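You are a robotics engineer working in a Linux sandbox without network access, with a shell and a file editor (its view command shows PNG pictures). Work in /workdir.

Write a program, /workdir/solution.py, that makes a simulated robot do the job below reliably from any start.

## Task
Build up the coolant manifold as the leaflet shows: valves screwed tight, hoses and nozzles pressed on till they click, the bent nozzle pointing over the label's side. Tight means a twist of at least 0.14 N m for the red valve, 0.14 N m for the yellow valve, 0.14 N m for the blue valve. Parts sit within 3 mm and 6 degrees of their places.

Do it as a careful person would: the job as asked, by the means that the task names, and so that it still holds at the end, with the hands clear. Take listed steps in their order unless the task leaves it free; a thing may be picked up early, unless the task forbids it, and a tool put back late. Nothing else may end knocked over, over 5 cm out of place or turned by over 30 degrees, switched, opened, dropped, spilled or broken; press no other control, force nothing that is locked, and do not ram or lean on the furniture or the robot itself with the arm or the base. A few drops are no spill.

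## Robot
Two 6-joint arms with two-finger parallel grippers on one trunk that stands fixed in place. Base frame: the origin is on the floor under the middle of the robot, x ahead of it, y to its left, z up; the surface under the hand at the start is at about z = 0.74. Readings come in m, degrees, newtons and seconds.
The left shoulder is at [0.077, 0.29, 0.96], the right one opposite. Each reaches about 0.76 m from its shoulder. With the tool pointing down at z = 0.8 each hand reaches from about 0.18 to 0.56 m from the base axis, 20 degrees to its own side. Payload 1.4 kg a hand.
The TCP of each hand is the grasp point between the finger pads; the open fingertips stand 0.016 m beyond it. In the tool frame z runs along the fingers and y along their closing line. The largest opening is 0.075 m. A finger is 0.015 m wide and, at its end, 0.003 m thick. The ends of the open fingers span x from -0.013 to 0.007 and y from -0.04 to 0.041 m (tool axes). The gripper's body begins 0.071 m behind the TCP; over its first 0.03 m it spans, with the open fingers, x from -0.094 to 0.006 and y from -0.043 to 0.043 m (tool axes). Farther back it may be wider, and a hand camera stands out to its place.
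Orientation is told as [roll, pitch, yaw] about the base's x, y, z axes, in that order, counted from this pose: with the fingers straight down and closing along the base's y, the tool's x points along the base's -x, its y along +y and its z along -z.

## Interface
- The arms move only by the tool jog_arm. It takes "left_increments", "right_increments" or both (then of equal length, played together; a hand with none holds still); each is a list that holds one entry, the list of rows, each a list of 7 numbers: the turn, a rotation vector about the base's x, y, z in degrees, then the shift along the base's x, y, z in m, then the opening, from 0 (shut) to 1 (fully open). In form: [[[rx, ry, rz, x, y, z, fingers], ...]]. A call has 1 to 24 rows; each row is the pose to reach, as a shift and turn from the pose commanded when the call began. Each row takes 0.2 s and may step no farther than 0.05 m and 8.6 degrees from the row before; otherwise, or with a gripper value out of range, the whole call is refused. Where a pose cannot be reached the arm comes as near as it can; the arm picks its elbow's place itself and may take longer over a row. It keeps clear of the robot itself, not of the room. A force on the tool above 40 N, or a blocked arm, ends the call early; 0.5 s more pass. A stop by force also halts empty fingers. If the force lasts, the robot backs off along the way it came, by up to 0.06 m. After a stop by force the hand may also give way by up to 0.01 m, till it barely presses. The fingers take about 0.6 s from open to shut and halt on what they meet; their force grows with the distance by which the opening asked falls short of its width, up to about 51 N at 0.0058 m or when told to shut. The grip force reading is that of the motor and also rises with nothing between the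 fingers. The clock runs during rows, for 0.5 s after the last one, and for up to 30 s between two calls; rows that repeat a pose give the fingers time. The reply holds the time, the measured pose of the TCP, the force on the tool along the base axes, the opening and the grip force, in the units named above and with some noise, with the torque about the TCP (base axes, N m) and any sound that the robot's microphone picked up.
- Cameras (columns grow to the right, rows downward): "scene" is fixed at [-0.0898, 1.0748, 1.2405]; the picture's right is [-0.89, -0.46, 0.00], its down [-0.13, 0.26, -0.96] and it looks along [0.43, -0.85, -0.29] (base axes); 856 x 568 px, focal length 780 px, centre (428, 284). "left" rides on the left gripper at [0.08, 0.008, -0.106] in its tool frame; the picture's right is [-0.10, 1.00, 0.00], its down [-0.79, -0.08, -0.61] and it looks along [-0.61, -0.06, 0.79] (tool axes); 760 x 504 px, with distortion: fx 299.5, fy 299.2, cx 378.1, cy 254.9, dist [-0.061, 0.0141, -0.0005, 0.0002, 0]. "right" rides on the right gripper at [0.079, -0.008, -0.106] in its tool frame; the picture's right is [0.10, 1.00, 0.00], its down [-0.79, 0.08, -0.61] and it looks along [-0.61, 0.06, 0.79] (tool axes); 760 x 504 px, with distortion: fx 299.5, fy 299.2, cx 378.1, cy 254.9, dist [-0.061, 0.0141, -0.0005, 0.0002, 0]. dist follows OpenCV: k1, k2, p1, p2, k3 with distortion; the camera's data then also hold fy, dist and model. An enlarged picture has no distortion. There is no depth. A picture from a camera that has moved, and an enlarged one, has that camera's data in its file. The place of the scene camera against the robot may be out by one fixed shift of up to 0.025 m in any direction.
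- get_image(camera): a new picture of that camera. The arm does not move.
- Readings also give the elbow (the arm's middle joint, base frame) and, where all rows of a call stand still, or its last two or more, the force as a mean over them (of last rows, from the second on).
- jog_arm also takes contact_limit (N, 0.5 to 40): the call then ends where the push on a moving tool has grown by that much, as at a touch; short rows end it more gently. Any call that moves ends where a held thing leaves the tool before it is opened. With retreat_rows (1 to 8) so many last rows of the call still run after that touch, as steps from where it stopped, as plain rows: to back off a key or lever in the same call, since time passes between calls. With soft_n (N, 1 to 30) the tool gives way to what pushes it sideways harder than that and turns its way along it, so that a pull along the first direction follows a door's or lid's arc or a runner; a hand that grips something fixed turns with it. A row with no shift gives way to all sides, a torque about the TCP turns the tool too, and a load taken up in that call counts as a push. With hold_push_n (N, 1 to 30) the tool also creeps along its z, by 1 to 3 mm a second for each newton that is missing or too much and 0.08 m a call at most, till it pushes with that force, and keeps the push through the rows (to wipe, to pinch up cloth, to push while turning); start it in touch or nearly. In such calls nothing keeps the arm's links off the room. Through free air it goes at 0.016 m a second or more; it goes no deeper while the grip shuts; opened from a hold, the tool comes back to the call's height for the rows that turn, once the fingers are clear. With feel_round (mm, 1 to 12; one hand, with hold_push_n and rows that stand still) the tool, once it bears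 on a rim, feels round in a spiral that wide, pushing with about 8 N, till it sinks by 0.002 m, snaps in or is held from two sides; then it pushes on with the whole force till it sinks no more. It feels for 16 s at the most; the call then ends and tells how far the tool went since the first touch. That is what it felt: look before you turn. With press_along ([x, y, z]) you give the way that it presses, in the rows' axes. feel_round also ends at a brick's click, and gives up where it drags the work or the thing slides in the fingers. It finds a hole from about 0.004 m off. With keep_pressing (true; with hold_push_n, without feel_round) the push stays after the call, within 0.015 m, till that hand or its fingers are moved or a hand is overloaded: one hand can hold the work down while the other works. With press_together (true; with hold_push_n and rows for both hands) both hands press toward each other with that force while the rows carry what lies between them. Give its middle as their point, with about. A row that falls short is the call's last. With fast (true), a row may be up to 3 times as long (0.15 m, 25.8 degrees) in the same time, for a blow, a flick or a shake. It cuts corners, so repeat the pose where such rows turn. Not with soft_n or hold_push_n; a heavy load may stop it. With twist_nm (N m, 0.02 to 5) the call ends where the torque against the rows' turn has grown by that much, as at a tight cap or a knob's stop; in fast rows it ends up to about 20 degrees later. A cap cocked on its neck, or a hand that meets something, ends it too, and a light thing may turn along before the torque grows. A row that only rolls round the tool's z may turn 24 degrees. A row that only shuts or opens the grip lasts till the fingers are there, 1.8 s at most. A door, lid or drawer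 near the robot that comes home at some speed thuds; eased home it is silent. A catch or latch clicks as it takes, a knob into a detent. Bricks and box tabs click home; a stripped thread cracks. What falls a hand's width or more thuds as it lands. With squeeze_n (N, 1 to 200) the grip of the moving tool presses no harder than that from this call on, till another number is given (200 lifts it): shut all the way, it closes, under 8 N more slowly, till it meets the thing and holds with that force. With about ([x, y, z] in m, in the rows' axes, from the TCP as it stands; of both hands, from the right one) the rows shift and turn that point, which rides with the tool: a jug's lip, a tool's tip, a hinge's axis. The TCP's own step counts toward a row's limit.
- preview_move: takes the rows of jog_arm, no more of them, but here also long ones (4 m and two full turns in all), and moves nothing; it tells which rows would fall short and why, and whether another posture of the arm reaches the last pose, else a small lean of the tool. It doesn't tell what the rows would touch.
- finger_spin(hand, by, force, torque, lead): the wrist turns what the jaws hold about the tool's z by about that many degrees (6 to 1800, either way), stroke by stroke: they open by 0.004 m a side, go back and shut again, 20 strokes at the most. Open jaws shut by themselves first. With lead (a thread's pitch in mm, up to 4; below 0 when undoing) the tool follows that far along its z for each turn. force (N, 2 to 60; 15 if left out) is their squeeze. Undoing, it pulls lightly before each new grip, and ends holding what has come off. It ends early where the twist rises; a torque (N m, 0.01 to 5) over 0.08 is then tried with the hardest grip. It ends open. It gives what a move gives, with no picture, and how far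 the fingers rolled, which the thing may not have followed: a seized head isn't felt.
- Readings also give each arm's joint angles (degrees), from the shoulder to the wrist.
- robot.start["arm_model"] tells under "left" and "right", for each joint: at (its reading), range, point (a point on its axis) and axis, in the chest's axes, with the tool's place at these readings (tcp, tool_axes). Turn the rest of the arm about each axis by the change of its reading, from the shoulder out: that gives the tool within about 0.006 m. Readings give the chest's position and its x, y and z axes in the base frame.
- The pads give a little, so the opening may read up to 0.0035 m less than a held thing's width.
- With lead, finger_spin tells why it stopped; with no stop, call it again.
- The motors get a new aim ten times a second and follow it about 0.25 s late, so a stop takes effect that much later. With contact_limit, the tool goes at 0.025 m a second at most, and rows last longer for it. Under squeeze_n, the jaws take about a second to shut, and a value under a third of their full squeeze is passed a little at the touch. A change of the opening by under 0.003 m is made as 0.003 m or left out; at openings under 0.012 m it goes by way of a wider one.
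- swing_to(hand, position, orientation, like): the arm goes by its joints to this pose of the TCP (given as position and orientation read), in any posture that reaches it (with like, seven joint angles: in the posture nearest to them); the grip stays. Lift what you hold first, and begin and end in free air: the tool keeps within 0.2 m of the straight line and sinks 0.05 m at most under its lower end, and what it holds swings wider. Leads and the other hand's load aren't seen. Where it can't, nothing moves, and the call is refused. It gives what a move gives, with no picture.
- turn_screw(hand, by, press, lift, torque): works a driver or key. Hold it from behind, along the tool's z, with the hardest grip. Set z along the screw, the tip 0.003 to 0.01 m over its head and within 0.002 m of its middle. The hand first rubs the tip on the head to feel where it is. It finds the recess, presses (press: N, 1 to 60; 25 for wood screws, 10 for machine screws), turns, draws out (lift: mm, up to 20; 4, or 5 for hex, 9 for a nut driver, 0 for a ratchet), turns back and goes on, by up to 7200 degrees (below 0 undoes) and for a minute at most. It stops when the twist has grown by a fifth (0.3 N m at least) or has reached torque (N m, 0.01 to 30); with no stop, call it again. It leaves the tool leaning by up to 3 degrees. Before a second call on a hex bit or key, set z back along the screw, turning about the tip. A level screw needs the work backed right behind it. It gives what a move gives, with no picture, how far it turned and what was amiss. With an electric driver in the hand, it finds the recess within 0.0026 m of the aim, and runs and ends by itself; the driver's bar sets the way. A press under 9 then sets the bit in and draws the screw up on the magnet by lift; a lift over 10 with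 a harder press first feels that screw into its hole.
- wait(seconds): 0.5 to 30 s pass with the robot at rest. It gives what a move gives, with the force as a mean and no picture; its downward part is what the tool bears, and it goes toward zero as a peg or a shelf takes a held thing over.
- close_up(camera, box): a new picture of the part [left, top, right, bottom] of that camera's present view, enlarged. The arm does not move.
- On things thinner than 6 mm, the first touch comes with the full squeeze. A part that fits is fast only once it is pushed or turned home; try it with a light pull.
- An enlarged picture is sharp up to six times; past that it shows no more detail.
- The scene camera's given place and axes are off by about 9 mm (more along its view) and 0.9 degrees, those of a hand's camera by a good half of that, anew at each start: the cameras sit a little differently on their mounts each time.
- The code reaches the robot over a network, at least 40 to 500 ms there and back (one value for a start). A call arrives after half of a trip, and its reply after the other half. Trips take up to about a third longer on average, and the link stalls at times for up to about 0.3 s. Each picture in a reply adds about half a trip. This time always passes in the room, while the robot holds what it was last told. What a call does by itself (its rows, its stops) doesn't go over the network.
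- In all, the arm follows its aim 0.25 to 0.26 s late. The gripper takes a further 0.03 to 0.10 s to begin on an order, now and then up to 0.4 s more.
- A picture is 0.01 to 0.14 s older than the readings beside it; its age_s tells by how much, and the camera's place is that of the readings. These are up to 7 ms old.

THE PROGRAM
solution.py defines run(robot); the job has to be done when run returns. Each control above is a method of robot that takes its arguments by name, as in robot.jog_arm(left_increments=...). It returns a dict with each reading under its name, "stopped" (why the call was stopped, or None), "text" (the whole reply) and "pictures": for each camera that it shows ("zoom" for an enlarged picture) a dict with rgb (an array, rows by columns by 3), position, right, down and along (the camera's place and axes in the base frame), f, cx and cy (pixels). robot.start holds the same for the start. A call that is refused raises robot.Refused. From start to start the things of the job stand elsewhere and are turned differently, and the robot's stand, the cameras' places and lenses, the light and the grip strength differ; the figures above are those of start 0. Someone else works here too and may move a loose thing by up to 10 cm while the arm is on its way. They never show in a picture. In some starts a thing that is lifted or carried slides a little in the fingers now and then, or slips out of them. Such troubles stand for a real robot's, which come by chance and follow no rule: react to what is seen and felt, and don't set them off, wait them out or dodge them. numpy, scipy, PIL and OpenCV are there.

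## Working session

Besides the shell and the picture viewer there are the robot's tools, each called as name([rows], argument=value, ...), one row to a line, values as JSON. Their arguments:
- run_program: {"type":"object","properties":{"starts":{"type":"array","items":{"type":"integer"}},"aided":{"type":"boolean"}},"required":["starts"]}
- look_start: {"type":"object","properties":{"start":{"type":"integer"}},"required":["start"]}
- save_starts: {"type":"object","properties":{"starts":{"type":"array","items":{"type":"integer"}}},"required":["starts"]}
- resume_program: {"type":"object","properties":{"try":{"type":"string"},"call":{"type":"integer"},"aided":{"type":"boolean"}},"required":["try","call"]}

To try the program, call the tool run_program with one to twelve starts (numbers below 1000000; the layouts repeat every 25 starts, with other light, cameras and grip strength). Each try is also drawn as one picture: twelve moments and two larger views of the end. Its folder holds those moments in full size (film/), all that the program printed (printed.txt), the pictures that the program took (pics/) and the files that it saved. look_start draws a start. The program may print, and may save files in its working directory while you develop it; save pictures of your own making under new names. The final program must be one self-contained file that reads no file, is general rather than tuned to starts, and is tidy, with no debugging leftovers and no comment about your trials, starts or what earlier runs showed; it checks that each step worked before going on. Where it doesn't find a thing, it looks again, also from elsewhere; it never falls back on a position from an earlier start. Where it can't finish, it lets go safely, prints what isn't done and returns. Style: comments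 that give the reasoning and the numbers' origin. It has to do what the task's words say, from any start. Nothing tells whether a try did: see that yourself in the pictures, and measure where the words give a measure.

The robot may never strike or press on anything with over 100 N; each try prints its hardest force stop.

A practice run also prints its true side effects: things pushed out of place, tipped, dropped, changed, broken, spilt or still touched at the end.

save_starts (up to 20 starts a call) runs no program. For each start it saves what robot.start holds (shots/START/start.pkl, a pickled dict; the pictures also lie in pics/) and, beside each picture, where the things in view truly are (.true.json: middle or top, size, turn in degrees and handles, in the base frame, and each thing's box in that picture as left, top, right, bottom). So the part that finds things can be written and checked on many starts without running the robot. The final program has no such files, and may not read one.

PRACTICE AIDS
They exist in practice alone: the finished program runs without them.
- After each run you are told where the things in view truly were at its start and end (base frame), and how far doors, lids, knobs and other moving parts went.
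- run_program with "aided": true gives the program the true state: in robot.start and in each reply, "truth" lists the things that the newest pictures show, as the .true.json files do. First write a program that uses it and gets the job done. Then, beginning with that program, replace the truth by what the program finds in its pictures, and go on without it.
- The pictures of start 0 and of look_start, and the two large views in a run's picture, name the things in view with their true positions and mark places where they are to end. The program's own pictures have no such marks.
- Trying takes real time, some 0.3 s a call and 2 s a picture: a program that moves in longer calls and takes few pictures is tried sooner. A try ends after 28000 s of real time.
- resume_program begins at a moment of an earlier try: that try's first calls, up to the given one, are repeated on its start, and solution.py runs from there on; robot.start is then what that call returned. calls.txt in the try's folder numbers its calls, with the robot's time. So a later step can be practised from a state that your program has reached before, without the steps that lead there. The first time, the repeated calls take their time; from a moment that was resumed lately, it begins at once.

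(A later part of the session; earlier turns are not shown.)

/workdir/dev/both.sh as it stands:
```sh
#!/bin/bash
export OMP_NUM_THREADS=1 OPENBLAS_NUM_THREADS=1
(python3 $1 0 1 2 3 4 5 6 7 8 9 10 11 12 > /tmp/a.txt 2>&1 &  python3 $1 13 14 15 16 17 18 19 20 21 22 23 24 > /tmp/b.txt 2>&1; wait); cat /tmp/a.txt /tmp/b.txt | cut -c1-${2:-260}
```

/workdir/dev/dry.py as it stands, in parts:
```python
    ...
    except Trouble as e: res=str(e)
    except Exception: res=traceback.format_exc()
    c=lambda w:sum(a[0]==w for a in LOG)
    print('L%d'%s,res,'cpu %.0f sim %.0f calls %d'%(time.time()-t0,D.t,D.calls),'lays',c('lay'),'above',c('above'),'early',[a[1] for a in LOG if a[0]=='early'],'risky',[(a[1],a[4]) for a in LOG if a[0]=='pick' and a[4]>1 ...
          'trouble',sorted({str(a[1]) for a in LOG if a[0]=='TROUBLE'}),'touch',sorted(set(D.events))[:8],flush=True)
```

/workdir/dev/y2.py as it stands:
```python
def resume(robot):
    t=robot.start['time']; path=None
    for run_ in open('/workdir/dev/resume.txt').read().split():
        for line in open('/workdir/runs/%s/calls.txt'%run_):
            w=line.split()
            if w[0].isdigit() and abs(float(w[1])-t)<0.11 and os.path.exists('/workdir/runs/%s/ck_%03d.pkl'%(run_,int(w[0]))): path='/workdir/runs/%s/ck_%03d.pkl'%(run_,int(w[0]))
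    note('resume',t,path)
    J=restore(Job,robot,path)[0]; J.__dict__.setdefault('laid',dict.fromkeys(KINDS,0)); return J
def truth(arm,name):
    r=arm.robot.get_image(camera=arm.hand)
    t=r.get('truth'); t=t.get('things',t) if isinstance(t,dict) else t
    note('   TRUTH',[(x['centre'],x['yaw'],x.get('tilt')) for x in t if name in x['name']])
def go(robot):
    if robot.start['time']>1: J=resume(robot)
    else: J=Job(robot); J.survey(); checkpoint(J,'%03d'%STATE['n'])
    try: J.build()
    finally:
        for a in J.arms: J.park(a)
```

```bash
cd /workdir/dev; sed -i "/note('  closing'/d" hands.py; sed -i "s/except Exception: res=traceback.format_exc()/except Exception: res=' | '.join(traceback.format_exc().splitlines()[-4:])/; s/(a\[1\],a\[4\]) for a in LOG if a\[0\]=='pick' and a\[4\]>12/'%s %.0f s%d'%(a[1],a[4],a[8]) for a in LOG if a[0]=='pick' and abs(a[8])>15/" dry.py
nohup ./both.sh dry.py 900 > /tmp/dry.txt 2>&1 &
sleep 575; cat /tmp/a.txt /tmp/b.txt | sed "s/early \[\] //; s/risky \[\] //; s/trouble \[\] //; s/touch \[\]//; s/cpu.*calls/calls/" | cut -c1-260
```

```text
L0 ok calls 476 lays 5 above 5 risky ['medium hose 19 s18', 'bent nozzle 22 s18'] touch ['bent nozzle/advance.press_from_above -1', 'bent nozzle/advance.press_from_above 1', 'bent nozzle/press_from_above.let_go -0']
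L1 ok calls 482 lays 5 above 6 risky ['bent nozzle 22 s18'] touch ['bent nozzle/advance.press_from_above -0', 'bent nozzle/advance.press_from_above 1', 'bent nozzle/press_from_above.let_go -0', 'red valve/stroke.sweep 1', 'red valve/stroke.sweep 2']
L2 ok calls 470 lays 4 above 6 risky ['bent nozzle 20 s18'] touch ['bent nozzle/advance.press_from_above -0', 'bent nozzle/advance.press_from_above 1', 'bent nozzle/press_from_above.let_go -0', 'bent nozzle/press_from_above.let_go 0', 'yellow valve/stroke.swee
L3 ok calls 488 lays 5 above 6 early ['fan nozzle'] risky ['bent nozzle 21 s18'] touch ['bent nozzle/advance.press_from_above -1', 'bent nozzle/advance.press_from_above 1', 'bent nozzle/advance.press_from_above 2', 'bent nozzle/press_from_above.let_go -1', 'be
L4 ok calls 467 lays 5 above 5 early ['yellow valve'] risky ['bent nozzle 22 s18'] touch ['bent nozzle/advance.press_from_above 0', 'bent nozzle/advance.press_from_above 1', 'bent nozzle/press_from_above.let_go 1', 'medium hose/move_aside.pick 0', 'red valve/s
L5 the fan nozzle could not be fitted calls 751 lays 30 above 3 early ['jet nozzle'] 
L6 ok calls 503 lays 6 above 6 early ['bent nozzle'] risky ['bent nozzle 21 s18'] touch ['bent nozzle/advance.press_from_above -0', 'bent nozzle/advance.press_from_above -1', 'bent nozzle/advance.press_from_above 1', 'bent nozzle/press_from_above.let_go -1', '
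L7 ok calls 480 lays 6 above 5 early ['jet nozzle'] risky ['bent nozzle 22 s18'] touch ['bent nozzle/advance.press_from_above -0', 'bent nozzle/advance.press_from_above 1', 'bent nozzle/press_from_above.let_go 1']
L8 ok calls 467 lays 5 above 5 early ['fan nozzle'] risky ['bent nozzle 22 s18'] touch ['bent nozzle/advance.press_from_above 0', 'bent nozzle/advance.press_from_above 1', 'bent nozzle/press_from_above.let_go 0', 'blue valve/advance.pick 1']
L9 ok calls 483 lays 5 above 6 risky ['jet nozzle 22 s29', 'bent nozzle 21 s18'] touch ['bent nozzle/advance.press_from_above -0', 'bent nozzle/advance.press_from_above 1', 'bent nozzle/advance.press_from_above 2', 'bent nozzle/press_from_above.let_go -1']
L10 ok calls 517 lays 7 above 6 risky ['jet nozzle 19 s24', 'bent nozzle 21 s18'] touch ['bent nozzle/advance.press_from_above -0', 'bent nozzle/advance.press_from_above 1', 'bent nozzle/advance.press_from_above 2', 'bent nozzle/pick.travel 1', 'bent nozzle/pr
L11 ok calls 468 lays 5 above 5 risky ['bent nozzle 23 s18'] 
L12 ok calls 501 lays 7 above 5 early ['medium hose'] risky ['bent nozzle 23 s18'] 
L13 the fan nozzle could not be fitted calls 747 lays 30 above 3 risky ['medium hose 13 s-18', 'fan nozzle 11 s17'] touch ['medium hose/move_aside.pick -0', 'medium hose/move_aside.pick -1', 'medium hose/move_aside.pick 1']
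L14 ok calls 497 lays 7 above 5 risky ['bent nozzle 23 s18'] touch ['fan nozzle/pick.travel -5']
L15 ok calls 487 lays 5 above 6 risky ['bent nozzle 20 s18'] touch ['bent nozzle/advance.press_from_above -1', 'bent nozzle/advance.press_from_above 0', 'bent nozzle/advance.press_from_above 1', 'bent nozzle/advance.press_from_above 2', 'bent nozzle/press_from
L16 ok calls 480 lays 6 above 5 risky ['bent nozzle 21 s18'] touch ['bent nozzle/advance.press_from_above -0', 'bent nozzle/advance.press_from_above 1', 'bent nozzle/press_from_above.let_go -1', 'medium hose/move_aside.pick -2', 'medium hose/move_aside.pick -4
L17 ok calls 500 lays 7 above 5 risky ['bent nozzle 23 s18'] touch ['bent nozzle/advance.press_from_above 1', 'bent nozzle/advance.press_from_above 2', 'bent nozzle/press_from_above.let_go 1']
L18 ok calls 472 lays 5 above 5 risky ['bent nozzle 22 s18'] touch ['bent nozzle/advance.press_from_above 2', 'bent nozzle/press_from_above.let_go 2']
L19 the fan nozzle could not be fitted calls 376 lays 5 above 3 trouble ['no hand can get at the fan nozzle', 'search fan nozzle'] 
L20 ok calls 479 lays 6 above 5 risky ['bent nozzle 22 s18'] touch ['bent nozzle/advance.press_from_above 2', 'bent nozzle/press_from_above.let_go 1']
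L21 ok calls 514 lays 7 above 6 risky ['bent nozzle 22 s18'] touch ['bent nozzle/advance.press_from_above -0', 'bent nozzle/advance.press_from_above 1', 'bent nozzle/advance.press_from_above 2', 'bent nozzle/press_from_above.let_go -0', 'bent nozzle/press_from
L22 ok calls 485 lays 5 above 6 early ['medium hose'] risky ['bent nozzle 21 s18'] touch ['bent nozzle/advance.press_from_above -0', 'bent nozzle/advance.press_from_above 1', 'bent nozzle/press_from_above.let_go -0', 'bent nozzle/press_from_above.let_go 1', 'm
L23 ok calls 480 lays 4 above 5 risky ['red valve 16 s-18', 'bent nozzle 20 s18'] touch ['red valve/advance.pick -1', 'red valve/advance.pick -2', 'red valve/advance.pick 1']
L24 ok calls 462 lays 5 above 5 risky ['bent nozzle 22 s18'] touch ['bent nozzle/advance.press_from_above 0', 'bent nozzle/advance.press_from_above 2', 'bent nozzle/press_from_above.let_go 1']
```

```bash
cd /workdir/dev; ls; wc -l kin.py vis.py shapes.py core.py calib.py parts.py world.py plan.py job.py hands.py dbg.py y2.py; cat plan.py
```

```text
arm0.py
b.sh
both.sh
calib.py
colstat.py
core.py
dbg.py
dry.py
e1.py
e10.py
e11.py
e2.py
e3.py
e4.py
e5.py
e6.py
e7.py
e8.py
e9.py
err.pkl
errfit.py
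errfit2.py
errfit3.py
exp_base.py
hands.py
job.py
kin.py
last.sh
lay.py
manfit.py
mk.py
mock.py
mont.py
off.py
old
parts.py
plan.py
prof.py
putstat.py
rect.py
resume.txt
shapefit.py
shapes.py
sightstat.py
stock.py
top.py
topmap.py
vis.py
world.py
x1.py
x10.py
x11.py
x12.py
x13.py
x14.py
x2.py
x3.py
x4.py
x5.py
x6.py
x7.py
x8.py
x9.py
y1.py
y2.py
y3.py
y4.py
y5.py
    85 kin.py
   224 vis.py
    49 shapes.py
   309 core.py
   121 calib.py
   238 parts.py
   179 world.py
   325 plan.py
   285 job.py
   388 hands.py
    67 dbg.py
    18 y2.py
  2288 total
from world import *
#BEGIN
DEPTHS, PITCH = {'valve': 0.009, 'hose': 0.0122, 'nozzle': 0.0122}, 0.0015
RESTS = {'valve': 0.005, 'hose': 0.001, 'nozzle': 0.007}
COLUMNS = [list(column) for column in zip(VALVES, HOSES, NOZZLES)]
PAD = -0.003
SLANT = 0.02
TIP_CORNERS = np.array([[x, side, 0.016] for x in (-0.011, 0.006) for side in (-1, 1)])
HOLDS = {'valve': (40, 17), 'hose': (20.5, 36.5, 8, 52.5, 68.5), 'nozzle': (8.5, 6.5)}


def column_of(kind):
    return next(column for column in COLUMNS if kind in column)


def seat_of(kind):
    """Where the part belongs, in the manifold's frame."""
    column = column_of(kind)
    below = column[:column.index(kind)]
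    height = sum(part.length - DEPTHS[part.family] for part in below) - DEPTHS[kind.family]
    return pose(p=PORTS[column[0].colour] + height * UP)


def resting(kind, turn=0.0):
    """Where the part stands before it is fast."""
    return shifted(seat_of(kind) @ about_z(turn), RESTS[kind.family] * UP)


def grid(*ranges):
    return [axis.ravel().astype(float) for axis in np.meshgrid(*ranges, indexing='ij')]


def turned(axis, degrees):
    return rot(np.multiply.outer(degrees, axis))


def about_z(degrees):
    return pose(turned(UP, degrees))


def grasp(heading, lean, height, depth=0.005, across=PAD):
    """The tool's pose in a part's frame when the axis, at this height, lies this deep between the pads."""
    R = turned(UP, heading) @ turned([0, -1.0, 0], lean) @ DOWN
    return pose(R, np.multiply.outer(height, UP) - R @ [across, 0, depth])


def balls_of(kind, H):
    """A part at H in the tool frame, as balls along its axis."""
    z = np.linspace(0.009, kind.length - 0.007, 6)
    radius = np.interp(z / kind.length, [0, 0.6, 1], [0.014 if kind.family == 'valve' else 0.011, 0.012, 0.008 if kind.round else 0.018])
    return np.c_[apply(H, np.outer(z, UP)), radius]


def padded(balls, extra=0.006):
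    """The body of the hand and the camera get a wider berth than the fingers, whose place is better known."""
    return balls + np.outer(ramp(-balls[:, 2], 0.0, 0.09) * extra, [0, 0, 0, 1])


def lowest_corner(tool, gap):
    """The height of the fingertips' lowest corner, with the pads this far apart (the tips are 3.3 mm thick)."""
    half = np.broadcast_to(gap / 2 + 0.0033, tool.shape[:-2])
    corners = TIP_CORNERS * np.stack([np.ones_like(half), half, np.ones_like(half)], -1)[..., None, :]
    return tool[..., 2, 3] + np.einsum('...ij,...j->...i', corners, tool[..., 2, :3]).min(-1)


def way_in(tool):
    """The way to come in between the fingers: as near to the vertical as the plane midway between them allows."""
    closing = tool[..., :3, 1]
    return unit(UP - closing * closing[..., 2:])


def way_out(tool):
    """The way to take open fingers off a standing part: upward and back along themselves."""
    return unit(UP - tool[..., :3, 2])


def pinches(kind, G):
    """Whether a finger would meet the fan's blade or the bent nozzle's spout before it meets the socket."""
    if kind.round:
        return np.zeros(len(G), bool)
    points = ([[x, s * y, z] for x in (-3, 3) for s in (-1, 1) for y, z in ((11.5, 32), (13.5, 36), (16, 40), (15.6, 43))]
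              if kind.colour == 'yellow' else [[-x, y, z] for x in (12, 17, 21.7) for y in (-4, 4) for z in (26, 33)])
    P = apply(inv(G), np.array(points) / 1000) * 1000
    covered = (P[..., 2] < 17) & (P[..., 0] < 7) & (P[..., 0] > -12 - (16 - P[..., 2]) * 83 / 87)
    return (covered & (np.abs(P[..., 1]) > 10.7)).any(1)


class Choice:
    """A grasp G (the tool in the part's frame) by an arm. The fingers come in at gap and stop at width; as they shut,
    the part swings round by swing."""

    def __init__(self, cost, arm, G, gap, width, swing):
        self.cost, self.arm, self.G, self.gap, self.width, self.swing = cost, arm, G, gap, width, swing


def cheapest(choices):
    return min((choice for choice in choices if choice), key=lambda choice: choice.cost, default=None)


class Grasps:
    """Ways to take a part at pose T. The fingers close across its axis or, on a short lying part, end to end."""

    def __init__(self, kind, T, skews=(0,)):
        self.kind, self.T = kind, T
        down = -T[2, :3]
        self.floor, lying = apply(T, kind.points)[:, 2].min(), abs(down[2]) < 0.7
        heights = [h / 1000 for h in HOLDS[kind.family] if h < kind.length * 1000 - 15]
        below = np.degrees(np.arctan2(down[1], down[0]))
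        if lying:
            tilt, flip, lean, height, skew = grid(np.arange(-42, 43, 6), (0, 1), np.arange(45, 156, 5), heights, skews)
            heading, lean = below + tilt + 180 * flip, lean * (1 - 2 * flip)
        else:
            heading, lean, height, skew = grid(np.arange(0, 360, 10), np.arange(-20, 71, 5), heights, [0])
        G = grasp(heading, lean, height, 0.004)
        width = np.where((kind.family == 'valve') & (height < 0.024), 0.0278, 0.022)
        fits = ~pinches(kind, G) & ((skew == 0) | (np.abs(height - kind.length / 2) < 0.016))
        if lying and kind.length < 0.065:
            roll, yaw, slope, flip = grid(np.arange(-50, 51, 5), (-10, 0, 10), (-10, 0, 10), (-90, 90))
            R = turned(UP, below + roll) @ rot([0, -90, 0]) @ DOWN @ turned(UP, flip + yaw) @ turned([1.0, 0, 0], slope)
            G = np.concatenate([G, pose(R, kind.middle - R @ [0.0, 0, 0.004])])
            width, lean, height, skew, fits = (np.r_[old, np.full(len(R), new)] for old, new in (
                (width, kind.length), (lean, np.nan), (height, kind.length / 2), (skew, 0), (fits, True)))
        # Back off along the fingers till their tips, once shut, just clear the bench.
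        tool = T @ G
        back = np.maximum(0, (self.floor + 0.0008 - lowest_corner(tool, width)) / np.maximum(-tool[:, 2, 2], 0.05))
        G[:, :3, 3] -= G[:, :3, 2] * back[:, None]
        sine, cosine = np.abs(np.sin(np.radians(lean))), np.abs(np.cos(np.radians(lean)))
        overlap = np.where(np.isnan(lean), 0.014 - back, (0.012 - back) * sine + 0.008 * cosine)
        keep = fits & (overlap > 0.001) & (tool[:, 2, 2] < -0.3)
        self.lean, self.height, self.width, skew = lean[keep], height[keep], width[keep], skew[keep]
        middle = pose(p=np.outer(self.height, UP))
        self.swing = middle @ pose(turned(down, skew)) @ inv(middle)
        self.G = self.swing @ G[keep]
        self.span = (self.width + 0.024 * np.abs(np.sin(np.radians(skew)))) / np.cos(np.radians(skew))
        slant = np.degrees(np.arcsin(np.abs(tool[keep, 2, 1]))) * lying
        self.cost = SLANT * slant ** 2 + 8 * ramp(overlap[keep], 0.007, 0.001) ** 2 + 8 * np.isnan(self.lean)
        self.cost += (0.012 if kind.family == 'nozzle' else 0.005) * skew ** 2 + (skew != 0)
        if not lying and kind.family == 'nozzle':
            self.cost += 0.3 * np.abs(self.lean - 15)

    def best(self, world, arm, extra=0.0, without=()):
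        """The cheapest of these grasps for this arm, or None. Cost: each term is some 10 where it gets risky."""
        tool = self.T @ self.G
        margin = np.minimum(arm.ik(tool)[1], arm.ik(shifted(tool, 0.045 * UP))[1])
        cost = np.where(margin > 1.5, self.cost + extra + 12 * ramp(margin, 14, 1.5) ** 2, np.inf)
        order, best = np.argsort(cost)[:np.isfinite(cost).sum()], None
        for batch in np.array_split(order, 1 + len(order) // 60):
            if not len(batch) or best and cost[batch[0]] > best.cost:
                break
            for span, (play, penalty) in itertools.product(set(self.span[batch]), ((0.014, 0.0), (0.008, 4.0))):
                pick, gap = batch[self.span[batch] == span], min(0.075, span + play)
                balls, way = padded(hand_balls(gap)), way_in(tool[pick])
                sunk = np.maximum(0, self.floor - lowest_corner(tool[pick], gap))
                at = shifted(tool[pick], way * (sunk / way[:, 2])[:, None])
                room = np.minimum(*(world.clearance(arm, P, balls, [self.kind, *without], floor=False) for P in (at, shifted(at, 0.02 * way))))
                low = (apply(at, balls[:, :3])[..., 2] - balls[:, 3] - self.floor).min(-1)
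                total = np.where((room > 0) & (low > -0.002), cost[pick] + penalty + 15 * ramp(room, 0.007, 0.0) ** 2, np.inf)
                if np.isfinite(total.min()):
                    k = pick[total.argmin()]
                    best = cheapest([best, Choice(total.min(), arm, self.G[k], gap, self.width[k], self.swing[k])])
        return best


def fitting(world, arm, kind, G):
    """For parts held by the grasps G: the cost of this arm's best way to put them on their seat, and their turn then."""
    seat = world.manifold @ seat_of(kind)
    turns = np.arange(0, 360, 10.0)
    tool = (seat @ about_z(turns))[None] @ G[:, None]
    q, margin = arm.ik(np.stack([tool, shifted(tool, 0.04 * UP)]))
    margin = margin.min(0)
    cost = np.where(margin > 3, 12 * ramp(margin, 18, 3) ** 2 + 0.05 * np.abs(q[0, ..., 4]) + 0.02 * np.abs(q[0, ..., 5]), np.inf)
    if not kind.round:
        cost += 0.02 * np.abs(off_turn(kind, turns))
    ok = np.isfinite(cost)
    room = world.clearance(arm, tool[ok], padded(hand_balls(0.036)), column_of(kind))
    cost[ok] += np.where(room > 0.002, 15 * ramp(room, 0.015, 0.002) ** 2, np.inf)
    return cost.min(1), turns[cost.argmin(1)]


def off_turn(kind, turn):
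    """How far a nozzle is turned from where it should point; the fan looks the same after half a turn."""
    period = 180 if kind.colour == 'yellow' else 360
    return (turn + period / 2) % period - period / 2


LEANS = np.arange(15, 86, 5.0)


def lean_costs(world, arm, kind, height):
    """The cost of fitting, for each of LEANS. Small leans press best; beyond 85 degrees the camera meets the bench."""
    return fitting(world, arm, kind, grasp(0 * LEANS, LEANS, height + 0 * LEANS))[0] + 0.15 * np.abs(LEANS - 45)


def unlike(tool, near):
    return 0.0 if near is None else 0.15 * np.linalg.norm(rotvec(tool[:, :3, :3] @ near[:3, :3].T), axis=1)


def plan_any(world, arms, kind, near=None):
    """The safest way to take the part at all."""
    grasps = Grasps(kind, world.loose[kind], (-30, -15, 0, 15, 30))
    extra = 60 * np.abs(grasps.height - 0.45 * kind.length) + unlike(grasps.T @ grasps.G, near)
    return cheapest(grasps.best(world, arm, extra) for arm in arms)


def plan_direct(world, arms, kind, near=None):
    """The best way to take the part so that the same hand can fit it, with its camera on the socket's side."""
    grasps, choices = Grasps(kind, world.loose[kind]), []
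    for arm in arms:
        extra = np.full(len(grasps.G), np.inf)
        for height in set(grasps.height[grasps.lean > 0]):
            if kind.family != 'valve' or height > 0.024:
                costs = lean_costs(world, arm, kind, height) + 150 * abs(height - HOLDS[kind.family][0] / 1000)
                for lean, cost in zip(LEANS, costs):
                    extra[(grasps.lean == lean) & (grasps.height == height)] = cost
        extra[lowest_corner(grasps.G, grasps.width) < -0.0052] = np.inf
        choices.append(grasps.best(world, arm, extra + grasps.cost + unlike(grasps.T @ grasps.G, near)))
    return cheapest(choices)


def in_sight(world, arm, tool, kind, T, without):
    """For each tool pose, the share of the axis of a part at T that nothing hides from the hand's camera."""
    eye, axis = (tool @ arm.mount)[:, None, None, :3, 3], apply(T, np.outer(np.linspace(0.1, 0.9, 5) * kind.length, UP))
    rays = axis + (eye - axis) * np.linspace(0.06, 0.9, 22)[:, None, None]
    return ramp(world.distance(rays, without).min(1), -0.003, 0.005).mean(1)


def plan_outlook(world, arm, kind, over):
    """Where to look at a part from: from over it, where the errors are those of the grasp, unless that view is blocked."""
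    T = world.loose[kind]
    turn, lift = grid((0, -20, 20, -40, 40, -70, 70), (0, 0.04, 0.08))
    middle = pose(p=apply(T, kind.middle))
    tool = shifted(middle @ about_z(turn) @ inv(middle) @ over, np.outer(lift, UP))
    cost = 0.01 * np.abs(turn) + 8 * lift + 3 * ramp(in_sight(world, arm, tool, kind, T, [kind]), 0.7, 0)
    cost[1:][(arm.ik(tool[1:])[1] < 2) | (world.clearance(arm, tool[1:], padded(hand_balls(0.075))) < 0.008)] = np.inf
    return tool[cost.argmin()]


def plan_laying(world, arms, arm, kind, H):
    """Where to lay a part that this arm holds at H, so that it can then be taken for fitting: its pose, or None."""
    x, y, heading = grid(np.arange(0.27, 0.44, 0.03), np.arange(-0.32, 0.33, 0.04), np.arange(0, 360, 15))
    lying = pose(turned(UP, heading) @ rot([0, kind.tilt, 0]), np.c_[x, y, np.full_like(x, TABLE + 0.011)]) @ pose(p=-kind.middle)
    height, later = HOLDS[kind.family][0] / 1000, np.full(len(x), 60.0)
    for other in arms:
        for lean, cost in zip(LEANS, lean_costs(world, other, kind, height)):
            if lean > kind.tilt - 42 and np.isfinite(cost):
                tool = lying @ grasp(0, lean, height)
                margin = np.minimum(other.ik(tool)[1], other.ik(shifted(tool, 0.045 * UP))[1])
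                later = np.minimum(later, cost + 40 * ramp(margin, 25, 0) ** 2)
    room = world.distance(apply(lying, np.outer(np.linspace(0, kind.length, 4), UP)), [kind]).min(1)
    ports = np.linalg.norm(lying[:, None, :2, 3] - apply(world.manifold, list(PORTS.values()))[:, :2], axis=2).min(1)
    later += np.where(room > 0.025, 15 * ramp(room, 0.07, 0.025) + 8 * ramp(ports, 0.18, 0.1), np.inf)
    later += 10 * np.linalg.norm(lying[:, :2, 3] - arm.tool[:2, 3], axis=1)
    # Of the rolls about its axis, those that leave the fingers level and upright; a nozzle rocks back from 30 degrees.
    rolls = np.arange(0, 360, 15.0)
    rests = np.array(kind.rolls if kind.colour == 'blue' else (0, 180))
    rock = 0 * rolls if kind.round else np.abs((rolls[:, None] - rests + 180) % 360 - 180).min(1)
    T = lying[:, None] @ about_z(rolls)
    tool = T @ inv(H)
    drop = np.maximum(TABLE - apply(T[0], kind.points)[..., 2].min(1), TABLE - lowest_corner(tool[0], arm.gap + 0.008))
    fall = apply(T[0], kind.points)[..., 2].min(1) + drop - TABLE
    T, tool = shifted(T, np.outer(drop, UP)), shifted(tool, np.outer(drop, UP))
    margin = np.minimum(arm.ik(tool)[1], arm.ik(shifted(tool, 0.045 * UP))[1])
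    cost = later[:, None] + 0.01 * rock ** 2 + 1500 * fall + 20 * (1 + tool[..., 2, 2]) + 12 * ramp(margin, 14, 3) ** 2
    cost[(margin < 3) | (tool[..., 2, 2] > -0.5)] = np.inf
    order = np.argsort(cost, axis=None)[:min(600, np.isfinite(cost).sum())]
    T, tool, cost = T.reshape(-1, 4, 4)[order], tool.reshape(-1, 4, 4)[order], cost.ravel()[order]
    clear = world.clearance(arm, tool, padded(hand_balls(min(0.075, arm.gap + 0.02))), [kind], floor=False) > 0.008
    T, cost = T[clear][:48:4], cost[clear][:48:4]
    for k, candidate in enumerate(T):
        then = plan_direct(world.supposing(loose={kind: candidate}), arms, kind)
        cost[k] += then.cost if then else 100
    return T[cost.argmin()] if len(T) else None


def sweeps(world, arm, kind, height, gap):
    """The unbroken ranges of heading through which this arm can turn about a standing part: (lean, headings, joints)."""
    leans, headings = np.arange(5, 61, 5.0), np.arange(-180, 181, 5.0)
    lean, heading = grid(leans, headings)
    tool = world.manifold @ seat_of(kind) @ grasp(heading, lean, height + 0 * lean)
    q, margin = arm.ik(tool)
    ok = (margin > 7) & (np.abs(q[:, 4]) < 60)
    ok[ok] = world.clearance(arm, tool[ok], padded(hand_balls(gap)), column_of(kind)) > 0.004
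    for lean, row, joints in zip(leans, ok.reshape(len(leans), -1), q.reshape(len(leans), -1, 6)):
        for first, end in np.flatnonzero(np.diff(np.r_[0, row, 0])).reshape(-1, 2):
            yield lean, headings[first:end], joints[first:end]


VALVE_HOLD, VALVE_GAP, TOP_GAP, WIDE_GAP, TIGHT = 0.040, 0.042, 0.040, 0.052, 0.2


def plan_screwing(world, arms, kind, near):
    """The arm, lean and end headings of the longest stroke; the arm that is there already gets 25 degrees' credit."""
    plans = [(headings[-1] - headings[0] - 0.8 * lean + 25 * (arm is near), arm, lean, headings[-1], headings[0])
             for arm in arms for lean, headings, _ in sweeps(world, arm, kind, VALVE_HOLD, VALVE_GAP) if len(headings) > 6]
    return max(plans, key=lambda plan: plan[0])[1:] if plans else None


def plan_pressing(world, arms, kind, turn, near):
    """A grasp from above on a part that stands at this turn, from which it can be turned right (or nearer to that) and
    pressed hard: the arm, lean, heading, and the least and the greatest heading that it may be turned to."""
    height, plans = top_hold(kind), []
    needed = 0.0 if kind.round else -off_turn(kind, turn)
    for arm in arms:
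        for lean, headings, q in sweeps(world, arm, kind, height, TOP_GAP):
            ends = np.clip(headings + needed, headings[0], headings[-1])
            per_newton, give = yielding(q, np.zeros((len(q), 3)))
            tool = arm.fk(q)
            way = np.minimum(*(world.clearance(arm, shifted(tool, far * way_out(tool)), padded(hand_balls(gap)), column_of(kind))
                               for far, gap in ((0.025, TOP_GAP), (0.055, WIDE_GAP))))
            way = 20 * ramp(way, 0.01, -0.005) ** 2 + 20 * ramp(arm.ik(shifted(tool, 0.055 * way_out(tool)))[1], 5, -5)
            way += 15 * ramp(in_sight(world, arm, tool, kind, world.manifold @ seat_of(kind), column_of(kind)), 0.9, 0.3)
            pressed = q + 26 * per_newton
            room = np.minimum(pressed - LIMITS[:, 0], LIMITS[:, 1] - pressed).min(1)
            cost = way + np.interp(ends, headings, way + 2 * give + 10 * ramp(room, 4, -8) + 0.05 * np.abs(q[:, 4]) + 0.01 * np.abs(q[:, 5]))
            cost += 0.3 * np.abs(ends - headings - needed) + 15 * (np.abs(ends - headings - needed) > 0.5) + 6 * (arm is not near)
            cost += 0.02 * np.abs(q - arm.q).max(1) + 4 * ramp(np.minimum(ends - headings[0], headings[-1] - ends), 15, 0)
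            for error in (-8, 8):
                cost[pinches(kind, grasp(headings - turn + error, lean + 0 * headings, height + 0 * headings, 0.007))] = np.inf
            plans.append((cost.min(), arm, lean, headings[cost.argmin()], headings[0], headings[-1]))
    best = min(plans, key=lambda plan: plan[0], default=[np.inf])
    return best[1:] if np.isfinite(best[0]) else None


def top_hold(kind):
    return 0.010 if kind.family == 'nozzle' else 0.0365
```

```bash
cd /workdir/dev; cat job.py
```

```text
from plan import *
#BEGIN
RING_POINTS = np.vstack([points for points, _ in RINGS])


class Trouble(Exception):
    """A step did not work; the job goes on from what is then seen and felt."""


class Eyes:
    """Moving the arms about the bench, and measuring with their cameras."""

    def __init__(self, robot):
        self.latest = dict(robot.start)
        self.arms = []
        self.arms += [Arm(robot, hand, self.latest, self.arms) for hand in SIDE]
        self.calibration = Calibration(self.arms)
        self.world = World(self.calibration)
        self.last_seen, self.laid, self.lost, self.fast = {}, dict.fromkeys(KINDS, 0), set(KINDS), set()

    def route(self, arm, q):
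        balls = [padded(hand_balls(gap)) for gap in {arm.gap, arm.gap if arm.load else arm.opening * 0.075}]
        return self.world.route(arm, q, np.vstack(balls + ([balls_of(arm.load, arm.hold)] if arm.load else [])))

    def park(self, arm):
        home = PARK * [SIDE[arm.hand], 1, 1, 1, 1, 1]
        if np.abs(arm.q - home).max() > 12:
            arm.follow(self.route(arm, home) if self.calibration.place is not None else [home])

    def travel(self, arm, T, hold=2):
        """Go to this pose round all that is known to be in the way, with the other arm parked."""
        self.park(self.arms[arm is self.arms[0]])
        q = arm.joints(T)
        for limit in (1.5, 2.5, 5):
            arm.follow(self.route(arm, q), hold=hold)
            self.check_load(arm)
            if np.abs(arm.q - q).max() < limit:
                return
            note('travel missed', arm.q - q)
            arm.anchored = False
        raise Trouble('the %s arm does not get through' % arm.hand)

    def check_load(self, arm):
        if arm.load and arm.gap < 0.003:
            kind, arm.load = arm.load, None
            self.last_seen[kind] = arm.tool[:3, 3]
            self.lose(kind, 'is not in the fingers')

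    def lose(self, kind, how):
        """The part has to be sought; till it is found, its old place still counts as taken."""
        self.lost.add(kind)
        self.fast.discard(kind)
        self.laid[kind] = 0
        raise Trouble('the %s %s' % (kind.name, how))

    def calibrate(self, arm):
        """Five enlarged pictures of the rings, from postures as unlike each other as can be."""
        rng, n = np.random.default_rng(0), 4000
        R = (turned(UP, rng.uniform(-80, 80, n)) @ turned([1.0, 0, 0], rng.uniform(-35, 35, n))
             @ turned([0, -1.0, 0], rng.uniform(-10, 60, n)) @ DOWN)
        camera = self.world.manifold[:3, 3] + 0.035 * UP - (R @ unit([-0.25, 0, 1])) * rng.uniform(0.24, 0.34, (n, 1))
        T = pose(R, camera - R @ arm.mount[:3, 3])
        q, margin = arm.ik(T)
        q = q[(margin > 12) & (q[:, 2] > 45) & (T[:, 2, 3] > 0.93) & (camera[:, 2] > 0.92) & (T[:, 0, 3] > 0.27)]
        used = [sighting[0] for sighting in self.calibration.sightings[arm]] + [arm.q]
        for _ in range(5):
            used.append(q[np.linalg.norm(q[:, None] - np.array(used), axis=2).min(1).argmax()])
        for q in sorted(used[-5:], key=lambda q: q[5]):
            arm.follow([q], hold=3)
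            view = arm.look(apply(self.world.manifold, RING_POINTS), 0.03 if len(self.calibration.sightings[arm]) < 3 else 0.015)
            rings = find_rings(view)
            if rings:
                self.calibration.add(view, *rings)

    def survey(self):
        """Each arm looks over its half of the bench and measures its own errors; then the parts and all else are mapped."""
        views = []
        self.park(self.arms[0])
        for arm in self.arms:
            self.park(self.arms[arm is self.arms[0]])
            own = []
            for T in viewpoints(arm):
                arm.follow([ik(arm.hand, T)[0]], hold=3)
                own.append(arm.look())
                rings = find_rings(own[-1])
                if rings:
                    self.calibration.add(own[-1], *rings)
            arm.tips = find_tips(own)
            if self.calibration.place is None:
                raise Trouble('the manifold was not found')
            self.calibrate(arm)
            views += own
        self.take_stock(views)

    def fixed_mask(self, view, pixels=2):
        return grown(silhouette(view, self.world.fixed_body(), inv(view.camera) @ self.world.manifold), pixels)

    def note_place(self, kind, T):
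        """Enter where a part is: standing on its seat, or loose."""
        world, own = self.world, inv(self.world.manifold) @ T
        for places in (world.loose, world.placed):
            places.pop(kind, None)
        if np.linalg.norm(own[:3, 3] - resting(kind)[:3, 3]) < 0.009 and own[2, 2] > 0.9:
            world.placed[kind] = resting(kind, turn_of(own))
        else:
            world.loose[kind] = T
        self.last_seen[kind] = apply(T, kind.middle)
        self.lost.discard(kind)

    def take_stock(self, views):
        for kind, seen in find_parts([(view, view.hidden | self.fixed_mask(view)) for view in views], KINDS).items():
            self.note_place(kind, seen.pose)
        for view in views:
            known = self.fixed_mask(view, 0)
            for kind, T in self.world.loose.items():
                known |= silhouette(view, kind.body, inv(view.camera) @ T)
            self.world.clutter.add(view, grown(known, 3) | grown(view.hidden, 3))

    def mistaken(self, seen):
        """Whether this is where another part of that colour is known to lie; parts are 22 mm thick."""
        return any(np.linalg.norm(apply(T, other.middle) - seen.middle) < 0.018 for other, T in self.world.loose.items()
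                   if other is not seen.kind and other.colour == seen.kind.colour and other not in self.lost)

    def search(self, kind):
        """Look for a part that is not where it was, first near that place and then all over the bench."""
        spot, views = self.last_seen.setdefault(kind, self.world.manifold[:3, 3]), []
        alike = [other for other in KINDS if other.colour == kind.colour and other not in self.world.built]
        seats = {kind: [self.world.manifold @ resting(kind, turn) for turn in range(0, 1 if kind.round else 360, 30)]}
        for arm in sorted(self.arms, key=lambda arm: -SIDE[arm.hand] * spot[1]):
            arm.opening = 1.0
            poses = [shifted(T, 0.03 * UP) for T in viewpoints(arm)]
            for T in sorted(poses, key=lambda T: -unit(apply(inv(T @ arm.mount), spot)) @ unit([0, -0.25, 1])):
                self.travel(arm, T, hold=3)
                view = arm.look()
                views.append((view, view.hidden | self.fixed_mask(view)))
                show('search', view, [], views[-1][1])
                seen = find_parts(views, alike, seats).get(kind) if len(views) > 1 else None
                if seen and seen.good and seen.support > 80 and (len(views) > 8 or not self.mistaken(seen)):
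                    note('found', kind.name, 1000 * seen.middle, 1000 * (seen.middle - spot), np.round([seen.cover, seen.edges, seen.support], 2))
                    self.note_place(kind, seen.pose)
                    return self.world.clutter.forget(apply(seen.pose, kind.points))
        raise Trouble('the %s is nowhere to be seen' % kind.name)

    def sight(self, arm, kind):
        """Measure a loose part in an enlarged picture of where it should be."""
        T = self.world.loose[kind]
        view = arm.look(apply(T, kind.points), 0.018)
        hidden, middle = view.hidden | self.fixed_mask(view), apply(inv(view.camera) @ T, kind.middle)
        for other, place in self.world.loose.items():
            X = inv(view.camera) @ place
            if other is not kind and (other.colour == kind.colour or apply(X, other.middle)[2] < middle[2] - 0.025):
                hidden |= silhouette(view, other.body, X)
        if Patch(view, middle, hidden).judge(kind.body, inv(view.camera) @ T)[2] < 0.25:
            note('sight', kind.name, 'hidden')
            return
        starts = inv(view.camera) @ T, Patch(view, middle, hidden).slide(kind, T, 10)[1]
        seen = max((refine(kind, view, X, hidden, degrees=[4, 4, 10], metres=[0.005, 0.005, 0.0025], first=5) for X in starts),
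                   key=lambda seen: seen.merit)
        if min(seen.cover, seen.edges) < 0.7 or not kind.round:
            note('doubt', np.round([seen.cover, seen.edges, seen.visible], 2))
            others = identify(view, view.project(middle), [kind], hidden) + [refine(kind, view, seen.X, hidden, degrees=12, first=5)]
            seen = max([seen] + others, key=lambda seen: seen.merit)
        show('sight', view, [(kind.body, seen.X)], hidden)
        note('sight', kind.name, seen.good, np.round([seen.cover, seen.edges, seen.visible], 2), np.round(1000 * (seen.middle - apply(T, kind.middle)), 1), 'tilt', round(np.degrees(np.arccos(seen.pose[2, 2]))), 'z', round(1000 * seen.middle[2], 1))
        if not seen.good or self.mistaken(seen):
            self.lose(kind, 'is not where it was')
        self.note_place(kind, seen.pose)

    def feel(self, arm, view, hidden=0, again=False):
        """Measure how the part sits in the fingers, which hold its axis in the plane midway between them. The first
        picture, over the plain bench, is the surest; later ones only follow a slide or a turn between the pads."""
        kind, H = arm.load, arm.hold
        if not again:
            H = pose(Rotation.align_vectors([H[:3, 2] * [1, 0, 1]], [H[:3, 2]])[0].as_matrix() @ H[:3, :3], H[:3, 3] * [1, 0, 1])
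        across, pad, zero = H[1, :3], apply(inv(H), [PAD, 0, 0.004]), np.zeros(3)
        depth = np.cross(across, UP)
        # Its freedoms, per degree and mm: a turn between the pads, about its axis and out of their plane; three shifts.
        ways = np.array([np.radians(np.r_[axis, np.cross(pad, axis)]) for axis in (across, UP, depth)]
                        + [np.r_[zero, axis] / 1000 for axis in (UP, depth, across)])
        wide, narrow = np.array([[5, 6, 1, 3, 3, 0.7], [1.5, 0.5, 0.03, 2, 0.15, 0.02]]) * [1, 0.01 if kind.round else 1, 1, 1, 1, 1]
        hidden = silhouette(view, gripper(view.gap, 0.5), inv(arm.mount)) | hidden
        best = None
        for swing, slide, sigma in [(0, 0, narrow)] * again + [(*start, wide) for start in ((0, 0), (-12, 0), (12, 0), (0, -6), (0, 6), (-25, 0), (25, 0))]:
            X = nudge(inv(arm.mount) @ H, swing * ways[0] + slide * ways[3])
            tried = fit([(view, hidden)], kind.body, X, (ways.T * sigma ** 2) @ ways, reaches(view, X, 4, 3))
            best = tried if best is None or tried[2] > best[2] + (0.25 if again else 0.08) else best
            if best[2] > (0.4 if again else 0.8):
                break
        X, covariance, share = best
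        show('held', view, [(kind.body, X)], hidden)
        note('held', kind.name, round(share, 2), np.round(np.linalg.solve(ways.T, departure(H, arm.mount @ X)), 1), 'gap', arm.gap)
        if share > 0.4:
            arm.hold = arm.mount @ X
        elif not again:
            raise Trouble('the %s sits oddly in the fingers' % kind.name)

    def locate(self, view, M, kind, hidden):
        """The manifold's pose as this picture shows it round the part's seat, starting from M."""
        centre = seat_of(kind)
        X = inv(view.camera) @ M @ centre
        body = placed([piece for piece in self.world.fixed_body() if piece[1]], inv(centre))
        X1, covariance, share = align(view, hidden, body, X)
        show('seat', view, [(body, X1)], hidden)
        note('  seat', round(share, 2), np.round(1000 * departure(X, X1), 1), np.round(1000 * np.sqrt(np.diag(covariance))[3:], 1))
        return view.camera @ X1 @ inv(centre) if share > 0.4 else M

    def aim(self, arm, M, apart=True):
        """One enlarged picture of the held part and of what it goes onto, so that the arm's errors cancel between them."""
        kind = arm.load
        target = apply(M @ seat_of(kind), lathe([(-25, 16), (10, 16)], 8))
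        view = arm.look(np.vstack([target, apply(arm.tool @ arm.hold, kind.points)]), 0.008)
        if apart:
            self.feel(arm, view, grown(silhouette(view, self.world.fixed_body(), inv(view.camera) @ M), 5), again=True)
        return self.locate(view, M, kind, grown(view.hidden | silhouette(view, kind.body, inv(arm.mount) @ arm.hold), 3))

    def nearer_columns(self, view, M, kind):
        """The pixels of the fitted parts that stand nearer to the camera than this one; all stand in a row along y."""
        X = inv(view.camera) @ M
        away = {other: abs(inv(X)[1, 3] - seat_of(other)[1, 3]) for other in KINDS}
        nearer = [piece for other, T in self.world.built.items() if away[other] < away[kind] for piece in placed(other.body, T)]
        return grown(silhouette(view, nearer, X), 6)

    def gauge(self, arm, kind, M):
        """Measure a part that stands on its seat, not yet fast; returns the manifold's pose as this arm sees it."""
        guess = self.world.placed[kind]
        view = arm.look(np.vstack([apply(M @ guess, kind.points), apply(M @ guess, lathe([(-20, 16)], 8))]), 0.008)
        whole = placed([piece for piece in self.world.fixed_body() if piece[1]], inv(guess)) + kind.body
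        X = inv(view.camera) @ M @ guess
        X = align(view, view.hidden, whole, X)[0]
        M = self.locate(view, view.camera @ X @ inv(guess), kind, grown(view.hidden | silhouette(view, kind.body, X), 5))
        X, hidden = inv(view.camera) @ M @ guess, view.hidden | self.nearer_columns(view, M, kind)
        lean, off = (1, 0.0007) if kind in self.fast else (3, 0.0015)
        prior = spread([lean, lean, 0.01 if kind.round else 12], [off, off, 0.003])
        starts = [pose(p=dz * UP) for dz in (0, -0.002, 0.002)] if kind.round else about_z([0, -7, 7, -20, 20])
        X, _, share = max((fit([(view, hidden)], kind.body, X @ start, prior, reaches(view, X, 3)) for start in starts), key=lambda tried: tried[2])
        if kind is NOZZLES[2]:
            note('  mouth', mouth_turn(view, X))
            X = X @ about_z(mouth_turn(view, X))
        _, cover, visible = Patch(view, X[:3, 3], hidden).judge(kind.body, X)
        show('gauge', view, [(kind.body, X)], hidden)
        if visible < 0.15:
            raise Trouble('the %s cannot be seen from here' % kind.name)
        if share < 0.4 or cover < 0.3:
            note('gauge failed', share, cover)
            self.lose(kind, 'no longer stands on its seat')
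        # Distances along the line of sight are the least sure, so the part is moved along it onto the seat's axis.
        T, eye = inv(M) @ view.camera @ X, apply(inv(M), view.camera[:3, 3])
        sight, off = apply(T, kind.middle) - eye, T[:3, 3] - seat_of(kind)[:3, 3]
        T = self.world.placed[kind] = shifted(T, -sight * (off[:2] @ sight[:2]) / (sight[:2] @ sight[:2] + 0.02 ** 2))
        note('gauge', np.round([share, cover, visible], 2), np.round(1000 * off, 1), np.round(1000 * (T[:3, 3] - seat_of(kind)[:3, 3]), 1), 'tilt', round(np.degrees(np.arccos(min(1, T[2, 2]))), 1), 'turn', round(turn_of(T), 1))
        return M


def reaches(view, X, *first):
    """How far (pixels) to seek edges in each round of a fit: these millimetres first, then ever less."""
    return [max(3, round(mm * view.f[0] / X[2, 3] / 1000)) for mm in (*first, 2, 1.2, 0.7, 0.4, 0)]


def align(view, hidden, body, X):
    """Fit something that stands about where X has it, starting both there and from where its colours match best."""
    starts = X, Patch(view, X[:3, 3], hidden).match(body, X, 6)[1]
    return max((fit([(view, hidden)], body, start, spread(0.8, 0.003), reaches(view, X, 3), X) for start in starts), key=lambda tried: tried[2])


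def mouth_turn(view, X):
    """A spout that points at the camera hardly shows in the outline, but its mouth does: a dark spot 4.8 mm across in
    the blue. Gives the turn from X that this spot tells, or 0 if it is not in sight."""
    blue = view.map('blue') > 0.5
    count, labels, stats, centres = cv2.connectedComponentsWithStats((~blue).astype(np.uint8), connectivity=4)
    eye, per_mm = inv(X), view.f[0] / X[2, 3] / 1000
    for k in np.flatnonzero((stats[:, 4] > 4 * per_mm ** 2) & (stats[:, 4] < 35 * per_mm ** 2)):
        ray = eye[:3, :3] @ view.ray(centres[k])
        x, y, _ = 1000 * eye[:3, 3] + ray * (SPOUT_HEIGHT - 1000 * eye[2, 3]) / ray[2]
        if abs(np.hypot(x, y) - SPOUT_LENGTH) < 4 and view.rgb[labels == k, 2].mean() < 0.6 * view.rgb[blue, 2].mean():
            return np.degrees(np.arctan2(-y, -x))
    return 0.0


def turn_of(T):
    return np.degrees(np.arctan2(T[1, 0], T[0, 0]))


def viewpoints(arm):
    side = SIDE[arm.hand]
    return [tool_pose(np.multiply(p, [1, side, 1]), heading * side, lean) for p, heading, lean in SURVEY]
```

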